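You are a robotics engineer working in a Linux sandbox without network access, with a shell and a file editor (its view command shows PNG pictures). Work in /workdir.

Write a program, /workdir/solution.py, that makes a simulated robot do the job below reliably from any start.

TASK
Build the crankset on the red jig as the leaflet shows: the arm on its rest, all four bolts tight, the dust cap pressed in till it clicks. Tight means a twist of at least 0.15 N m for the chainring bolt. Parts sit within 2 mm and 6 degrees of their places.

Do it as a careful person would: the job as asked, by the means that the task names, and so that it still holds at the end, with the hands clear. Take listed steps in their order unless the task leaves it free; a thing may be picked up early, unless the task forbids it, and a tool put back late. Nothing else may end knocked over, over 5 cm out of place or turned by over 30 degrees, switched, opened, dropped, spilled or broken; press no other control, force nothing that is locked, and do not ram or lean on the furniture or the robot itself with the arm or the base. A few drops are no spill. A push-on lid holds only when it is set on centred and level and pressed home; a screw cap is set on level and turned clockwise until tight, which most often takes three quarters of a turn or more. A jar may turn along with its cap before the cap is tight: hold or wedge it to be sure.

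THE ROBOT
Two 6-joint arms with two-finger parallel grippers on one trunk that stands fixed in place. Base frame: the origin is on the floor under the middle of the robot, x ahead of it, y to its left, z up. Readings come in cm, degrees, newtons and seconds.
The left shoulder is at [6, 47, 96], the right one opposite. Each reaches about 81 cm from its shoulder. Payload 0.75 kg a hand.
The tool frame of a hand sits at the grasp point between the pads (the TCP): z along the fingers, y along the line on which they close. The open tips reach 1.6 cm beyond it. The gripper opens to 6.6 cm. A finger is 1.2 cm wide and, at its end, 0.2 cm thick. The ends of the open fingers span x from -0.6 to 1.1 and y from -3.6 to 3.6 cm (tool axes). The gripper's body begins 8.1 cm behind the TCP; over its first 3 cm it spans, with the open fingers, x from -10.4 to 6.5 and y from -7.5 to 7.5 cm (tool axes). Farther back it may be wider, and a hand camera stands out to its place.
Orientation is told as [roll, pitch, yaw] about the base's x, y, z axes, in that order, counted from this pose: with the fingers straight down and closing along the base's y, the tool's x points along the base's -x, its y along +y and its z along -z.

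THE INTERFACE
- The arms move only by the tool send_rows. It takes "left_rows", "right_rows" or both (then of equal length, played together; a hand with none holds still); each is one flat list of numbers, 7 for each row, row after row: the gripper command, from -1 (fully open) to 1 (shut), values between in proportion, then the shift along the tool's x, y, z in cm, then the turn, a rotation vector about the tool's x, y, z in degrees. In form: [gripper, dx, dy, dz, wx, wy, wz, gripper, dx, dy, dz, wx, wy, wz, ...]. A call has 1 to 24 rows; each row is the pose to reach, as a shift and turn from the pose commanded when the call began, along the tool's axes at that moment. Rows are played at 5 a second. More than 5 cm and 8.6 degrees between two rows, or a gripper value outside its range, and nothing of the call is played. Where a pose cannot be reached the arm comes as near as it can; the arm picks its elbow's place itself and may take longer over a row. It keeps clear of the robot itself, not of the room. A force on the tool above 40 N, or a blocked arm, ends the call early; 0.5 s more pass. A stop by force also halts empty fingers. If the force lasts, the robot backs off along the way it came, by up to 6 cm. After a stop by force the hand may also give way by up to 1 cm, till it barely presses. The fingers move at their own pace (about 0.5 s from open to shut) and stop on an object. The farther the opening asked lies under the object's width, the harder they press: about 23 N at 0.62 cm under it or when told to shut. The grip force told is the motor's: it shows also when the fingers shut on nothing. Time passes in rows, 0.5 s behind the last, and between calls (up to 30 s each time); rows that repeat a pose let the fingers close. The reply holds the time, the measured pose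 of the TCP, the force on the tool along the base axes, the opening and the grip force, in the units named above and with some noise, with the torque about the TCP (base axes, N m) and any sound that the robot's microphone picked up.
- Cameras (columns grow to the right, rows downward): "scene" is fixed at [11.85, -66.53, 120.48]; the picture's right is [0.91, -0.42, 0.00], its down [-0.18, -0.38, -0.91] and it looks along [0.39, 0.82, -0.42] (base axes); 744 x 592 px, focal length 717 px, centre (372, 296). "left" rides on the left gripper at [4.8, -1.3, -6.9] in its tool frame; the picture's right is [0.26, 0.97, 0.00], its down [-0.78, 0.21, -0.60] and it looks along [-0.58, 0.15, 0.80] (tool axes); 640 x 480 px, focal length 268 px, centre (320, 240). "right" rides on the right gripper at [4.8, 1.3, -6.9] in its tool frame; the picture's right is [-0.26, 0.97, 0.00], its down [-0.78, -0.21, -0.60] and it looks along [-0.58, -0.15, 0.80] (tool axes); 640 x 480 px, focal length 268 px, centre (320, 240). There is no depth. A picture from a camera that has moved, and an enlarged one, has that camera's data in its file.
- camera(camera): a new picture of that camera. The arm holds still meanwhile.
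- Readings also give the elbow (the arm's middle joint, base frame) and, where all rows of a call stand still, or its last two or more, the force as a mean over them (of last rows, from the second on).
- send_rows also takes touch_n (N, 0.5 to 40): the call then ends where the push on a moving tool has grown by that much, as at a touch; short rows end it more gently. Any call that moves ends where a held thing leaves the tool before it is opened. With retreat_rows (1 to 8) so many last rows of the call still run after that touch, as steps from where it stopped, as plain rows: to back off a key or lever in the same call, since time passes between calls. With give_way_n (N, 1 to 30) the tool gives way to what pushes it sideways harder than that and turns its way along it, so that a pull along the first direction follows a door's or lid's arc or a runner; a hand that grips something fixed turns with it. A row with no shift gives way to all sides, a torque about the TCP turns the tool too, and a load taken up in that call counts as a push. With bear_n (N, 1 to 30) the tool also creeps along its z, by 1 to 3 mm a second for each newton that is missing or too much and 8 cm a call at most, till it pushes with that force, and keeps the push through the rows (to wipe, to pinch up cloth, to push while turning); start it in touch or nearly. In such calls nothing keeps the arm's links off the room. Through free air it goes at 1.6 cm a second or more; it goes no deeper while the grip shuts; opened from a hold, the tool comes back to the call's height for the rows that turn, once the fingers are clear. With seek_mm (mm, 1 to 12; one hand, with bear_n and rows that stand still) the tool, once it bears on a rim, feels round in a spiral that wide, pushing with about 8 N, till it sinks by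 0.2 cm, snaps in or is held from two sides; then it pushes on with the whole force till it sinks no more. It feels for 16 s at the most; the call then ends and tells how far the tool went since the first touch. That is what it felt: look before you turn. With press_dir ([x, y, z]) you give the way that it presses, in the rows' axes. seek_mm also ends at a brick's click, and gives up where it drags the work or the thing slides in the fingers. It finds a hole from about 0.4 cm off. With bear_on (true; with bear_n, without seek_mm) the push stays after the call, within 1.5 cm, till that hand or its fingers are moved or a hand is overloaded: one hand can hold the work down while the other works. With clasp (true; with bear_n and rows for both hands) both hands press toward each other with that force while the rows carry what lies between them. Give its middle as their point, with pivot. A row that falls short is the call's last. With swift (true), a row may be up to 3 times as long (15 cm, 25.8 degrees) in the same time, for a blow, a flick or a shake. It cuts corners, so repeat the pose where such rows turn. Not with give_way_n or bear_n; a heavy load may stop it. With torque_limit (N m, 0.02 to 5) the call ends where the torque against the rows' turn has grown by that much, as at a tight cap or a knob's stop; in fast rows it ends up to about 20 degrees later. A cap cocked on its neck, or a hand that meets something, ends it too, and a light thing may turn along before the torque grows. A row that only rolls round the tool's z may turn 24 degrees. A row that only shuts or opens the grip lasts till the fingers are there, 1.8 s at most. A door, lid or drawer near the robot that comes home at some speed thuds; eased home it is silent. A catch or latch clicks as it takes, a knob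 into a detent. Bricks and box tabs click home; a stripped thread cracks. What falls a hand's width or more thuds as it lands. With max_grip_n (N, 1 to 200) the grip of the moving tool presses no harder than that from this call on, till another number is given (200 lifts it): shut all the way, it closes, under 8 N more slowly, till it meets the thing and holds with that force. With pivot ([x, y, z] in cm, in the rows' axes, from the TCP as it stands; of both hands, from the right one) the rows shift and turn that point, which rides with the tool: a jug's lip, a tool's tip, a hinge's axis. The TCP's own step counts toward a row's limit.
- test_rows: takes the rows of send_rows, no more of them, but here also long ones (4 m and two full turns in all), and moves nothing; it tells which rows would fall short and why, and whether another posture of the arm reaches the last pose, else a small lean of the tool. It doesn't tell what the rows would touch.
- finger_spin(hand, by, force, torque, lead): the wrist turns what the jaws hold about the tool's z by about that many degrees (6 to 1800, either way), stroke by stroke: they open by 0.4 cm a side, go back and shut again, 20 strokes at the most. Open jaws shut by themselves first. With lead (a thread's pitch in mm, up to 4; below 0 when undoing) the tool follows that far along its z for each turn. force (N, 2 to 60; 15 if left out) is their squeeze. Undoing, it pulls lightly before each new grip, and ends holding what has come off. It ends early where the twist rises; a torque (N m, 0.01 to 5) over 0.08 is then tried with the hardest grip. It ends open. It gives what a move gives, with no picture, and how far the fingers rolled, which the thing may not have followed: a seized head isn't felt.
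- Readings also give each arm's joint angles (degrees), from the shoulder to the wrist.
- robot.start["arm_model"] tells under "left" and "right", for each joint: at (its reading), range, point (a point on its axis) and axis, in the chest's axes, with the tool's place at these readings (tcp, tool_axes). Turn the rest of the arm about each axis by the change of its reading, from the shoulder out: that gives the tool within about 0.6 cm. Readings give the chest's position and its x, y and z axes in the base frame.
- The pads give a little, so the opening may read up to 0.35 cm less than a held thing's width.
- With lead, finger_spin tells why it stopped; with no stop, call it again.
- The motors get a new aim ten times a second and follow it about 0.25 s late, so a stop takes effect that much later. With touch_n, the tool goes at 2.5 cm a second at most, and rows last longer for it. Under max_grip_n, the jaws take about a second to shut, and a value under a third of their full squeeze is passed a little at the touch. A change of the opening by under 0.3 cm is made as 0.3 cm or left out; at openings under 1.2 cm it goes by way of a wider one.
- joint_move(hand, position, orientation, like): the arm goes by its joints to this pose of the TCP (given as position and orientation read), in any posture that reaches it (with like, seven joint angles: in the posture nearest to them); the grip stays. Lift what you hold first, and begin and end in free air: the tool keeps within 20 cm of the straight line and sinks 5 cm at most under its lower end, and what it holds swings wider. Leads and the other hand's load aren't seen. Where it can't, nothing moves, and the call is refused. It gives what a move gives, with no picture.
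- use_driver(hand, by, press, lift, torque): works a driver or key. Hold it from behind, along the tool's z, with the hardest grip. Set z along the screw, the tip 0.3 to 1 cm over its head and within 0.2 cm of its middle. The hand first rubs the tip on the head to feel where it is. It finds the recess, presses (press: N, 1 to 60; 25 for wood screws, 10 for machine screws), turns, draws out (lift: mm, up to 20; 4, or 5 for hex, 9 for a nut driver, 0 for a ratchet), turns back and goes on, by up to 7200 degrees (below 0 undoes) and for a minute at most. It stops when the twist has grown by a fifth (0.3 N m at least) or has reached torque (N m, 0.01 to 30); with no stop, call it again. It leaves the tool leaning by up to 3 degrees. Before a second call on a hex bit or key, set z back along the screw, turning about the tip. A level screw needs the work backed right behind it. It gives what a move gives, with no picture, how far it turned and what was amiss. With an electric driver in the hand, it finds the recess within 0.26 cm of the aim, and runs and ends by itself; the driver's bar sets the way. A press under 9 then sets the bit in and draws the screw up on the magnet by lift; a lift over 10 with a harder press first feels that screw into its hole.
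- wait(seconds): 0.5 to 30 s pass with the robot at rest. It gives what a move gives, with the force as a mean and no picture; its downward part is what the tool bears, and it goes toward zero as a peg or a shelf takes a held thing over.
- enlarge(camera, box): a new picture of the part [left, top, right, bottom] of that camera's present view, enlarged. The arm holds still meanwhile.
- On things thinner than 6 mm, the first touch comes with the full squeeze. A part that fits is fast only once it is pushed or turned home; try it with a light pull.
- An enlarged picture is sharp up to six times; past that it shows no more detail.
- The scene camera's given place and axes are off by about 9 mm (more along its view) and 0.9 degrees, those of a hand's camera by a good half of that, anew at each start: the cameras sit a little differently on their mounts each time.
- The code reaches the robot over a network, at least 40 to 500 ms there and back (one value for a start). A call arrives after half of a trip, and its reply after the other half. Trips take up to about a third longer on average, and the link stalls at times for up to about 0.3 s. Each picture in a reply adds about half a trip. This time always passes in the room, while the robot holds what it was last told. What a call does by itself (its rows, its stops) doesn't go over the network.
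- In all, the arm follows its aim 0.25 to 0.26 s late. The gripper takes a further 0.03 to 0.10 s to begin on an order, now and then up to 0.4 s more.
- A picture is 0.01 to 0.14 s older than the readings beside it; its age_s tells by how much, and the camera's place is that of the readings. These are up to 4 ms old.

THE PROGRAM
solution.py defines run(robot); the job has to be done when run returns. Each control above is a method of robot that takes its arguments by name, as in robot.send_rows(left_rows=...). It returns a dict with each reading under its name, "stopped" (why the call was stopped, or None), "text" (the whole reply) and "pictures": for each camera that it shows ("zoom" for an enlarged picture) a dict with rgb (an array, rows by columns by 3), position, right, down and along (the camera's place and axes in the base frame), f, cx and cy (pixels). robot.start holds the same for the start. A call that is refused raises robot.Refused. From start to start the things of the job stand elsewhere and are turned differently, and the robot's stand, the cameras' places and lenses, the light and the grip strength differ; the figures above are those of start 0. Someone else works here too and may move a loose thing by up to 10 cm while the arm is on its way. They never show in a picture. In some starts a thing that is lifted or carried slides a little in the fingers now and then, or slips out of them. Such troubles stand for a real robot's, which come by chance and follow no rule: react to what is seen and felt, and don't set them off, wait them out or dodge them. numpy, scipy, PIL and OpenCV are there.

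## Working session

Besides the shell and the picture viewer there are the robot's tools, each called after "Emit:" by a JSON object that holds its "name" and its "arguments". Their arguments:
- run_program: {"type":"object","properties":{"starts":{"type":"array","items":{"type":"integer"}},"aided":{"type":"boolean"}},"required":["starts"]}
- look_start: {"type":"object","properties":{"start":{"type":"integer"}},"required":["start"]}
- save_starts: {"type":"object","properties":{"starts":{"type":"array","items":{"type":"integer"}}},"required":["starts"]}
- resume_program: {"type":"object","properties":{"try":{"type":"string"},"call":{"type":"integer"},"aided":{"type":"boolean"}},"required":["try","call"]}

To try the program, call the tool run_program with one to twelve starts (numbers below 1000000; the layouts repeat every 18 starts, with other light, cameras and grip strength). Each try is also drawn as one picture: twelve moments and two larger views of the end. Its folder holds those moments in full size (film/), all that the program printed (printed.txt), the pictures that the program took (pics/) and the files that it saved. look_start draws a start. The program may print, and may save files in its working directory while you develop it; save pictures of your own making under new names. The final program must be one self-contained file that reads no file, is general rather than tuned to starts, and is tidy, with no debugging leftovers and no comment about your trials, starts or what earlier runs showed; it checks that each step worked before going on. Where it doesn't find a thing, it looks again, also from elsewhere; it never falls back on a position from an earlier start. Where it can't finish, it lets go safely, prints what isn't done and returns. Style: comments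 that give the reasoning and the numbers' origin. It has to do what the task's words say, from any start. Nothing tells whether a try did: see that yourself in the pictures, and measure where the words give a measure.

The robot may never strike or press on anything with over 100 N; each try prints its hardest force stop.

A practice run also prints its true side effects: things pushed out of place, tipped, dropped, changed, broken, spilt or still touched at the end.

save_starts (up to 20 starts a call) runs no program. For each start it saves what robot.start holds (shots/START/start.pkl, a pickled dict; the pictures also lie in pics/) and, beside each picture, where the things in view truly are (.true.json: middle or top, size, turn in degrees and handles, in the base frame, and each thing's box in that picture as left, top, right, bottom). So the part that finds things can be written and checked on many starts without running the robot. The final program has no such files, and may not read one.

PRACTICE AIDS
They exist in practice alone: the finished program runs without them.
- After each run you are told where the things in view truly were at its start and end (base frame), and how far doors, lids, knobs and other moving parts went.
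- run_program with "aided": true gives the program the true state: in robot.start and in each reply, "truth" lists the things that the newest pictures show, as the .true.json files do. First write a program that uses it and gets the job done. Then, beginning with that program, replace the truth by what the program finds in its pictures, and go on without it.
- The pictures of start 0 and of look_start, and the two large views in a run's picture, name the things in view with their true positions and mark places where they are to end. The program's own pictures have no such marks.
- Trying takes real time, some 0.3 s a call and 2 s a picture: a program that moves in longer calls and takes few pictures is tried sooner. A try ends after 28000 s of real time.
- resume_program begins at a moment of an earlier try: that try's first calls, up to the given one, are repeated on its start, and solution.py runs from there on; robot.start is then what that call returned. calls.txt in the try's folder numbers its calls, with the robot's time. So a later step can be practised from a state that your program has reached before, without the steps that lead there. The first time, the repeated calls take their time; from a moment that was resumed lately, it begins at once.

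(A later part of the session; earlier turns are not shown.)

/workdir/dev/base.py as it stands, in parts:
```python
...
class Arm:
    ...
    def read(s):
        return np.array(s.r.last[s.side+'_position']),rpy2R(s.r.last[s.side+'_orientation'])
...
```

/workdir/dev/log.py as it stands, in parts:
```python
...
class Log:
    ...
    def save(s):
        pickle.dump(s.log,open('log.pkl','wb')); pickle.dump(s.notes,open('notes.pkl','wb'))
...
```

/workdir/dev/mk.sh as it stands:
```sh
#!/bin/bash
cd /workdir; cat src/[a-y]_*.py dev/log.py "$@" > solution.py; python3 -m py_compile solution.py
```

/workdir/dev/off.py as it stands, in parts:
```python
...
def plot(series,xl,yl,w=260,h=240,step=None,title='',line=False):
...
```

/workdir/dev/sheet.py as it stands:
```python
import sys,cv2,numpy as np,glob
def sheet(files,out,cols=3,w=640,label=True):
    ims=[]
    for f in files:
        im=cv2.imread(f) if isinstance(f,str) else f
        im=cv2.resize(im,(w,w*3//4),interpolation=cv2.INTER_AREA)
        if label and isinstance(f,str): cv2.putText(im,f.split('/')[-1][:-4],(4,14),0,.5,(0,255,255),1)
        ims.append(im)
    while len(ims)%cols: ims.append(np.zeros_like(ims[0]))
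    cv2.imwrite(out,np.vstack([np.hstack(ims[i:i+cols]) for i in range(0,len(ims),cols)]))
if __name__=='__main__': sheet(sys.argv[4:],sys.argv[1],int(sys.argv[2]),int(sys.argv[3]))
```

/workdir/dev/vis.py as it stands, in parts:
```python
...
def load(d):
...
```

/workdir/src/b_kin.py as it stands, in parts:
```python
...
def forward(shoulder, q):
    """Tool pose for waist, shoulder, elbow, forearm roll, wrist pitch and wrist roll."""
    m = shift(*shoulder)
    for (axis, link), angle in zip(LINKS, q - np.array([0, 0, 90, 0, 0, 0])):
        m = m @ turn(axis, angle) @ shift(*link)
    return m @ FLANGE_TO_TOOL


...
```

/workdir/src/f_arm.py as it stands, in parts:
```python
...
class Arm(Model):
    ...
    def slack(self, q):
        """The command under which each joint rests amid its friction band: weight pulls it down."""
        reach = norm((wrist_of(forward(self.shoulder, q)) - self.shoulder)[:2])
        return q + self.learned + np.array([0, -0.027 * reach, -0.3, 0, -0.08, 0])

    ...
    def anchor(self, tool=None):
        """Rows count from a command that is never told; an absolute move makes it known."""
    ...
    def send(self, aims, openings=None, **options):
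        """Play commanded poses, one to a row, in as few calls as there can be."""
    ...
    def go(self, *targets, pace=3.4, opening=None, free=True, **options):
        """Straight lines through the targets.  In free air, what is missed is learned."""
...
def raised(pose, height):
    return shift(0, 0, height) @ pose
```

```bash
cd /workdir; python3 dev/sheet.py /tmp/a.png 4 420 runs/007_start7/v001* runs/007_start10/v00[1235]* runs/007_start10/v012* runs/007_start1/v00[12346]* runs/007_start1/v012*; cat > /tmp/t.py <<'EOF'
exec(open('dev/off.py').read())
N=[n for n in pickle.load(open(f'runs/007_start10/notes.pkl','rb')) if n[0]=='fine']
J=[1,3,4,5]
for n in N[12:48]: print('err',n[7][:3],'step',n[3][J],'cmd',n[6][J],'moved',(n[4]-n[2]))
EOF
python3 /tmp/t.py
```

```text
err [0.03 0.01 0.02] step [-0.    0.07 -0.    0.  ] cmd [0.   0.11 0.   0.  ] moved [ 0.   -0.07  0.11 -0.   -0.14  0.01]
err [ 0.02  0.02 -0.  ] step [0.   0.09 0.   0.  ] cmd [0.  0.2 0.  0. ] moved [-0.    0.05 -0.12  0.    0.18 -0.01]
err [-0.04  0.02 -0.42] step [ 0.35 -0.   -0.19  0.  ] cmd [ 1.1   0.   -0.18  0.  ] moved [-0.02  0.65 -0.38 -0.01  0.03 -0.02]
err [-0.01  0.03  0.06] step [-0.05  0.    0.1   0.  ] cmd [-0.8   0.    0.09  0.  ] moved [ 0.02  0.19 -0.88 -0.    0.79  0.01]
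err [-0.09  0.08 -0.19] step [ 0.14 -0.    0.18  0.  ] cmd [ 0.89  0.   -0.52  0.  ] moved [ 0.01 -0.04  0.12 -0.09 -0.78  0.06]
err [-0.24  0.28 -0.24] step [0.15 0.05 0.75 0.  ] cmd [1.08 0.09 1.01 0.  ] moved [-0.01  0.32 -0.04  0.08  0.72 -0.06]
err [-0.01  0.01  0.15] step [-0.13  0.    0.16  0.  ] cmd [-0.88  0.    0.45  0.  ] moved [-0.03  0.06 -0.1  -0.    0.34 -0.03]
err [ 0.08 -0.04  0.18] step [-0.16  0.08 -0.07  0.  ] cmd [-1.1   0.12 -0.06  0.  ] moved [ 0.03 -0.02 -0.44  0.08  0.46  0.08]
err [-0.   -0.04 -0.06] step [ 0.05 -0.07 -0.13  0.  ] cmd [ 0.8  -0.11 -0.65  0.  ] moved [ 0.01 -0.04  0.04 -0.18 -0.6   0.01]
err [-0.12  0.15 -0.13] step [0.1  0.05 0.38 0.  ] cmd [0.94 0.09 0.37 0.  ] moved [-0.01  0.26 -0.12  0.09  0.47 -0.07]
err [0.   0.   0.11] step [-0.09  0.    0.11  0.  ] cmd [-0.84  0.    0.01  0.  ] moved [-0.01 -0.1  -0.38  0.01  0.48 -0.02]
err [ 0.07 -0.13 -0.22] step [ 0.21 -0.09 -0.48  0.32] cmd [ 0.96 -0.13 -0.47  0.36] moved [-0.02 -0.07  0.01 -0.   -0.45 -0.02]
err [-0.04  0.02 -0.32] step [ 0.28 -0.06 -0.13  0.33] cmd [ 1.3  -0.19 -0.16  0.71] moved [ 0.03  0.61 -0.28 -0.13  0.27  0.58]
err [ 0.07 -0.08  0.21] step [-0.15 -0.   -0.13 -0.  ] cmd [-0.9   0.   -0.55  0.  ] moved [ 0.01 -0.05 -1.   -0.13  0.25  0.06]
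err [-0.21  0.26 -0.42] step [ 0.28  0.08  0.52 -0.  ] cmd [1.03 0.12 0.51 0.  ] moved [ 0.    0.24 -0.28  0.04  0.54 -0.11]
err [-0.13  0.15 -0.27] step [ 0.22  0.    0.32 -0.  ] cmd [1.01 0.   0.29 0.  ] moved [-0.02  0.41 -0.44  0.11  0.73  0.02]
err [-0.01  0.02 -0.03] step [ 0.  0.  0. -0.] cmd [0. 0. 0. 0.] moved [-0.01  0.02 -0.13  0.01  0.31 -0.01]
err [ 0.03 -0.02 -0.06] step [ 0.06  0.   -0.13 -0.  ] cmd [ 0.81  0.   -0.12  0.  ] moved [-0.   -0.07  0.11 -0.09 -0.14 -0.06]
err [ 0.04  0.02 -0.08] step [ 0.1   0.1  -0.12 -0.  ] cmd [ 0.97  0.14 -0.1   0.  ] moved [ 0.02  0.1  -0.2  -0.03  0.2   0.13]
err [ 0.04  0.   -0.07] step [ 0.09  0.09 -0.13 -0.  ] cmd [ 0.96  0.26 -0.43  0.  ] moved [ 0.01  0.31 -0.41 -0.    0.2   0.01]
err [ 0.07 -0.08 -0.39] step [ 0.33 -0.   -0.5   0.  ] cmd [ 1.08  0.   -0.49  0.  ] moved [ 0.01  0.08  0.08 -0.   -0.06  0.01]
err [ 0.09 -0.12 -0.26] step [ 0.26 -0.   -0.53  0.  ] cmd [ 1.26  0.   -0.96  0.  ] moved [ 0.    0.36 -0.06  0.   -1.    0.07]
err [-0.12  0.11  0.03] step [-0.05 -0.    0.38  0.  ] cmd [-0.8   0.    0.37  0.  ] moved [ 0.01 -0.02  0.01 -0.01  0.22  0.02]
err [-0.07  0.04  0.02] step [-0.   -0.06  0.22  0.  ] cmd [ 0.   -0.1   0.37  0.  ] moved [-0.    0.02  0.03 -0.    0.15  0.  ]
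err [-0.01 -0.02  0.07] step [-0.06 -0.08  0.07  0.  ] cmd [-0.81 -0.17  0.3   0.  ] moved [-0.01 -0.01 -0.06 -0.    0.27  0.  ]
err [ 0.04 -0.06  0.04] step [-0.   -0.   -0.14  0.  ] cmd [ 0.    0.   -0.13  0.  ] moved [-0.02 -0.1  -0.17  0.01  0.07 -0.02]
err [-0.    0.01 -0.16] step [ 0.13  0.   -0.1  -0.  ] cmd [ 0.88  0.   -0.3   0.  ] moved [-0.01  0.49 -0.77  0.11  0.18 -0.04]
err [-0.13  0.1  -0.06] step [ 0.   -0.06  0.34  0.  ] cmd [ 0.   -0.1   0.33  0.  ] moved [ 0.01 -0.01 -0.42 -0.11  0.83 -0.02]
err [-0.04  0.03 -0.26] step [ 0.2  -0.   -0.06  0.  ] cmd [ 0.95  0.   -0.05  0.  ] moved [ 0.01  0.25 -0.47  0.01  0.32 -0.08]
err [-0.14  0.09 -0.2 ] step [ 0.14 -0.09  0.23  0.  ] cmd [ 0.89 -0.13  0.22  0.  ] moved [ 0.    0.17 -0.34 -0.11  0.06  0.12]
err [-0.16  0.16 -0.2 ] step [ 0.16 -0.    0.41  0.  ] cmd [0.89 0.   0.57 0.  ] moved [-0.01  0.12  0.72 -0.03 -0.34 -0.03]
err [0.01 0.03 0.33] step [-0.26  0.06  0.27  0.  ] cmd [-1.01  0.1   0.84  0.  ] moved [-0.   -0.06 -1.21  0.11  1.07  0.02]
err [-0.1   0.08 -0.38] step [ 0.29 -0.04  0.08  0.  ] cmd [ 1.04 -0.08 -0.16  0.  ] moved [-0.04 -0.05  0.48 -0.07 -0.74 -0.05]
err [-0.12  0.2  -0.19] step [0.16 0.12 0.42 0.  ] cmd [1.25 0.16 0.99 0.  ] moved [ 0.04  0.1  -0.08  0.15  0.7   0.04]
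err [-0.01 -0.06 -0.11] step [ 0.11 -0.11 -0.15  0.  ] cmd [ 1.26 -0.15 -0.14  0.  ] moved [-0.   -0.11  0.34 -0.08 -0.43 -0.01]
err [-0.02  0.01 -0.06] step [ 0.07 -0.    0.    0.  ] cmd [1.4 0.  0.  0. ] moved [ 0.    0.19  0.58 -0.   -0.68 -0.03]
```

View /tmp/a.png

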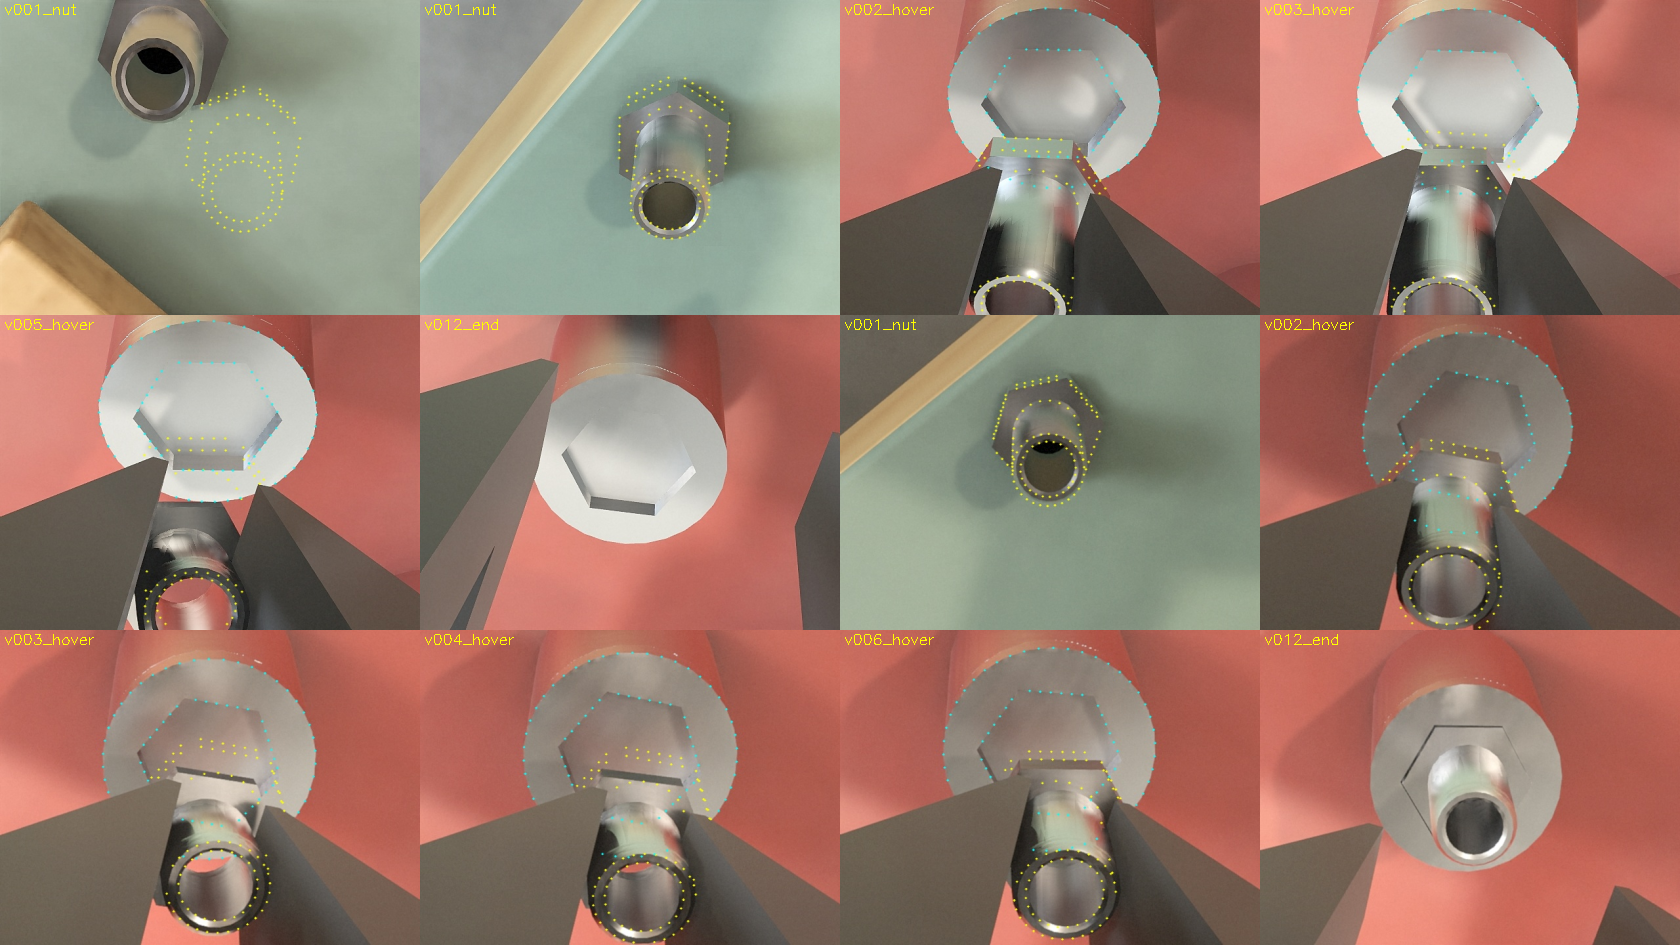

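```bash
cd /workdir; cat > dev/e5.py <<'EOF'
def run(robot):
    robot=Log(robot)
    try:
        L=Arm(robot,'left'); L.anchor()
        q0=np.array([-30,52,45,0,70,0.]); P=forward(L.shoulder,q0); L.go(raised(P,5),P); L.learned*=0; c0=L.slack(q0); E=np.eye(6)
        def cmd(tag,*cs):
            L.send([forward(L.shoulder,c0+c) for c in cs]); robot.notes.append(('x',tag,cs[-1],L.q-q0,np.array(L.reply['left_joint angles'])[[0,1,3,4,5,6]],L.reply['left_contact_force']))
        for i in range(3): cmd('rest',0*q0)
        for i in range(8): cmd('sq',E[1]*.6*(-1)**i)
        for i in range(8): cmd('sq2',E[1]*1.2*(-1)**i)
        for j,s in((4,.06),(2,.15),(3,.06)):
            for k in [*range(1,9),*range(7,-9,-1),0]: cmd('st%d'%j,E[j]*s*k)
        for i in range(8):
            d=np.array([2,-3,-3,2,3,2.]); cmd('away',d*.5,d); cmd('rep',*[d*t for t in np.linspace(.8,0,5)])
    finally: robot.save()
EOF
dev/mk.sh dev/e5.py
```

```text
(no output)
```

Emit:
{"name": "run_program", "arguments": {"starts": [10]}}

```text
start 10: the program ran to its end; ended at 109 s after 112 calls; force stops 0; side effects: none; picture: runs/008_start10/film.png
truly, at the start (base frame, cm): small chainring middle [46.5, 26.9, 77.0], turned -88.0 degrees; large chainring middle [45.8, 45.3, 77.0], turned -88.0 degrees; crank middle [49.8, -30.0, 77.8], turned -89.0 degrees; sleeve nut middle [38.1, -13.2, 74.8], turned -62.0 degrees; chainring spacer middle [41.6, -31.9, 76.9], turned -89.0 degrees; sleeve nut middle [33.8, -22.6, 74.8], turned 139.0 degrees; chainring spacer middle [41.7, -35.9, 76.9], turned -89.0 degrees; sleeve nut middle [35.6, -38.2, 76.5], turned -78.0 degrees; chainring spacer middle [41.8, -39.9, 76.9], turned -89.0 degrees; sleeve nut middle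 [33.5, -9.9, 74.8], turned -22.0 degrees; chainring spacer middle [41.9, -43.9, 76.9], turned -89.0 degrees; dust cap middle [38.0, -7.1, 74.6], turned 103.0 degrees; chainring bolt middle [37.2, -20.0, 76.9], turned -89.0 degrees; chainring bolt middle [37.3, -24.0, 76.9], turned -89.0 degrees; chainring bolt middle [41.4, -19.9, 76.9], turned -89.0 degrees; chainring bolt middle [41.5, -23.9, 76.9], turned -89.0 degrees
truly, at the end (base frame, cm): small chainring middle [46.5, 26.9, 77.0], turned -88.0 degrees; large chainring middle [45.8, 45.3, 77.0], turned -88.0 degrees; crank middle [49.8, -30.0, 77.8], turned -89.0 degrees; sleeve nut middle [38.1, -13.2, 74.8], turned -62.0 degrees; chainring spacer middle [41.6, -31.9, 76.9], turned -89.0 degrees; sleeve nut middle [33.8, -22.6, 74.8], turned 139.0 degrees; chainring spacer middle [41.7, -35.9, 76.9], turned -89.0 degrees; sleeve nut middle [35.6, -38.2, 76.5], turned -78.0 degrees; chainring spacer middle [41.8, -39.9, 76.9], turned -89.0 degrees; sleeve nut middle [33.5, -9.9, 74.8], turned -22.0 degrees; chainring spacer middle [41.9, -43.9, 76.9], turned -89.0 degrees; dust cap middle [38.0, -7.1, 74.6], turned 103.0 degrees; chainring bolt middle [37.2, -20.0, 76.9], turned -89.0 degrees; chainring bolt middle [37.3, -24.0, 76.9], turned -89.0 degrees; chainring bolt middle [41.4, -19.9, 76.9], turned -89.0 degrees; chainring bolt middle [41.5, -23.9, 76.9], turned -89.0 degrees
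```

```bash
cd /workdir; cat > /tmp/t.py <<'EOF'
exec(open('dev/off.py').read())
d=sorted(glob.glob('runs/*_start10'))[-1]
N=[n for n in pickle.load(open(d+'/notes.pkl','rb')) if n[0]=='x']
C=np.array([n[2] for n in N]);Q=np.array([n[3] for n in N]);A=np.array([n[4] for n in N]); A=(A-A[0])*[-1,1,1,1,1,1]; x=np.arange(len(C))
for j in range(6):
    s=np.sign(np.corrcoef(A[:,j],Q[:,j])[0,1]); A[:,j]=s*A[:,j]+np.median(Q[:,j]-s*A[:,j])
cv2.imwrite('/tmp/a.png',np.vstack([np.hstack([plot([(x,C[:,j],'r'),(x,Q[:,j],'b'),(x,A[:,j],'g')],(0,len(C)),(-s,s),w=780,h=300,line=True,step=s/5) for j,s in js]) for js in(((0,.5),(1,1.5)),((2,1.5),(3,.75)),((4,1),(5,.5)))]))
print(Q[[n[1]=='rep' for n in N]])
EOF
python3 /tmp/t.py
```

```text
[[ 0.18 -1.28  0.36  0.17 -0.07  0.11]
 [ 0.21 -1.27  0.11  0.21 -0.14 -0.06]
 [-0.06 -1.51  0.68  0.31 -0.67 -0.07]
 [ 0.17 -1.16 -0.13  0.2  -0.22 -0.  ]
 [ 0.3  -1.21 -0.   -0.19  0.01  0.36]
 [ 0.05 -1.19 -0.05  0.12  0.04 -0.08]
 [ 0.15 -1.13  0.02  0.07 -0.09  0.12]
 [ 0.14 -1.41  0.53  0.04 -0.42  0.22]]
```

View /tmp/a.png

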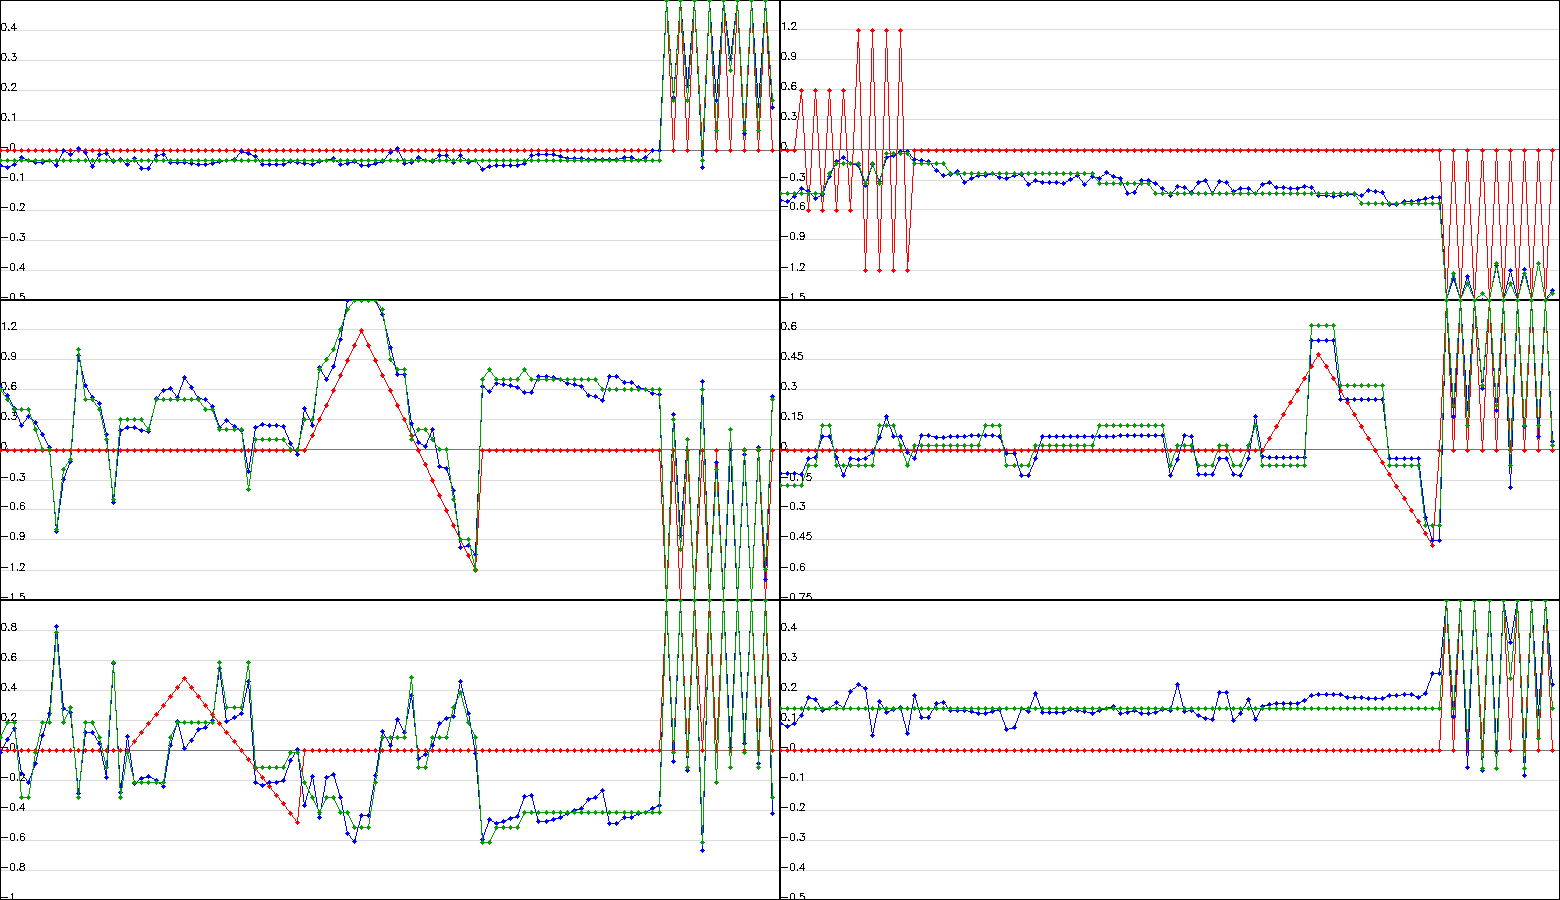

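```bash
cd /workdir && ls -la src dev runs && wc -l src/*.py
```

```text
dev:
total 616
drwxr-xr-x 2 agent agent   4096 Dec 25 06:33 .
drwxr-xr-x 9 agent agent   4096 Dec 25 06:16 ..
-rw-r--r-- 1 agent agent   2979 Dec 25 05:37 base.py
-rw-r--r-- 1 agent agent   3759 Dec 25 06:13 cal4.pkl
-rw-r--r-- 1 agent agent    997 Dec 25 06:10 cal4.py
-rw-r--r-- 1 agent agent    790 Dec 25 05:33 e1.py
-rw-r--r-- 1 agent agent   1929 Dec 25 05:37 e2.py
-rw-r--r-- 1 agent agent   1527 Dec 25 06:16 e3.py
-rw-r--r-- 1 agent agent   2836 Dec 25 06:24 e4.py
-rw-r--r-- 1 agent agent    867 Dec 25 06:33 e5.py
-rw-r--r-- 1 agent agent   3472 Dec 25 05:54 fitfing.py
-rw-r--r-- 1 agent agent   3378 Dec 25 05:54 fitjig.py
-rw-r--r-- 1 agent agent 531238 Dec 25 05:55 jigposes.pkl
-rw-r--r-- 1 agent agent   1097 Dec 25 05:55 kin.py
-rw-r--r-- 1 agent agent   2239 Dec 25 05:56 kin2.py
-rw-r--r-- 1 agent agent   1254 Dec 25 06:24 log.py
-rwxr-xr-x 1 agent agent    109 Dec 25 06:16 mk.sh
-rw-r--r-- 1 agent agent  12085 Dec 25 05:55 mounts.pkl
-rw-r--r-- 1 agent agent   4830 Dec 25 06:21 off.py
-rw-r--r-- 1 agent agent    596 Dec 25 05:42 sheet.py
-rw-r--r-- 1 agent agent   4750 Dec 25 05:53 vis.py

runs:
total 60
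drwxr-xr-x 15 agent agent 4096 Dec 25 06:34 .
drwxr-xr-x  9 agent agent 4096 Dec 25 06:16 ..
drwxr-xr-x  4 agent agent 4096 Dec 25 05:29 002_start0
drwxr-xr-x  4 agent agent 4096 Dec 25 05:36 003_start0
drwxr-xr-x  4 agent agent 4096 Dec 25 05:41 004_start0
drwxr-xr-x  4 agent agent 4096 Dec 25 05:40 004_start13
drwxr-xr-x  4 agent agent 4096 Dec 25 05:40 004_start5
drwxr-xr-x  4 agent agent 4096 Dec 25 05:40 004_start7
drwxr-xr-x  4 agent agent 4096 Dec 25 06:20 006_start0
drwxr-xr-x  4 agent agent 4096 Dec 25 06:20 006_start7
drwxr-xr-x  4 agent agent 4096 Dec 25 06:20 006_start8
drwxr-xr-x  4 agent agent 4096 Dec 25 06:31 007_start1
drwxr-xr-x  4 agent agent 4096 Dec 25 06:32 007_start10
drwxr-xr-x  4 agent agent 4096 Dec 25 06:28 007_start7
drwxr-xr-x  4 agent agent 4096 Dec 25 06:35 008_start10

src:
total 60
drwxr-xr-x 2 agent agent  4096 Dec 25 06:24 .
drwxr-xr-x 9 agent agent  4096 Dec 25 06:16 ..
-rw-r--r-- 1 agent agent  2355 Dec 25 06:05 a_geom.py
-rw-r--r-- 1 agent agent  3165 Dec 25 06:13 b_kin.py
-rw-r--r-- 1 agent agent 12685 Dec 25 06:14 c_vision.py
-rw-r--r-- 1 agent agent  3780 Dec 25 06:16 d_shapes.py
-rw-r--r-- 1 agent agent  7067 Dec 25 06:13 e_calib.py
-rw-r--r-- 1 agent agent 11395 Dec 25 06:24 f_arm.py
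-rw-r--r-- 1 agent agent  1221 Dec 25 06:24 g_survey.py
   88 src/a_geom.py
   80 src/b_kin.py
  269 src/c_vision.py
   94 src/d_shapes.py
  144 src/e_calib.py
  222 src/f_arm.py
   23 src/g_survey.py
  920 total
```

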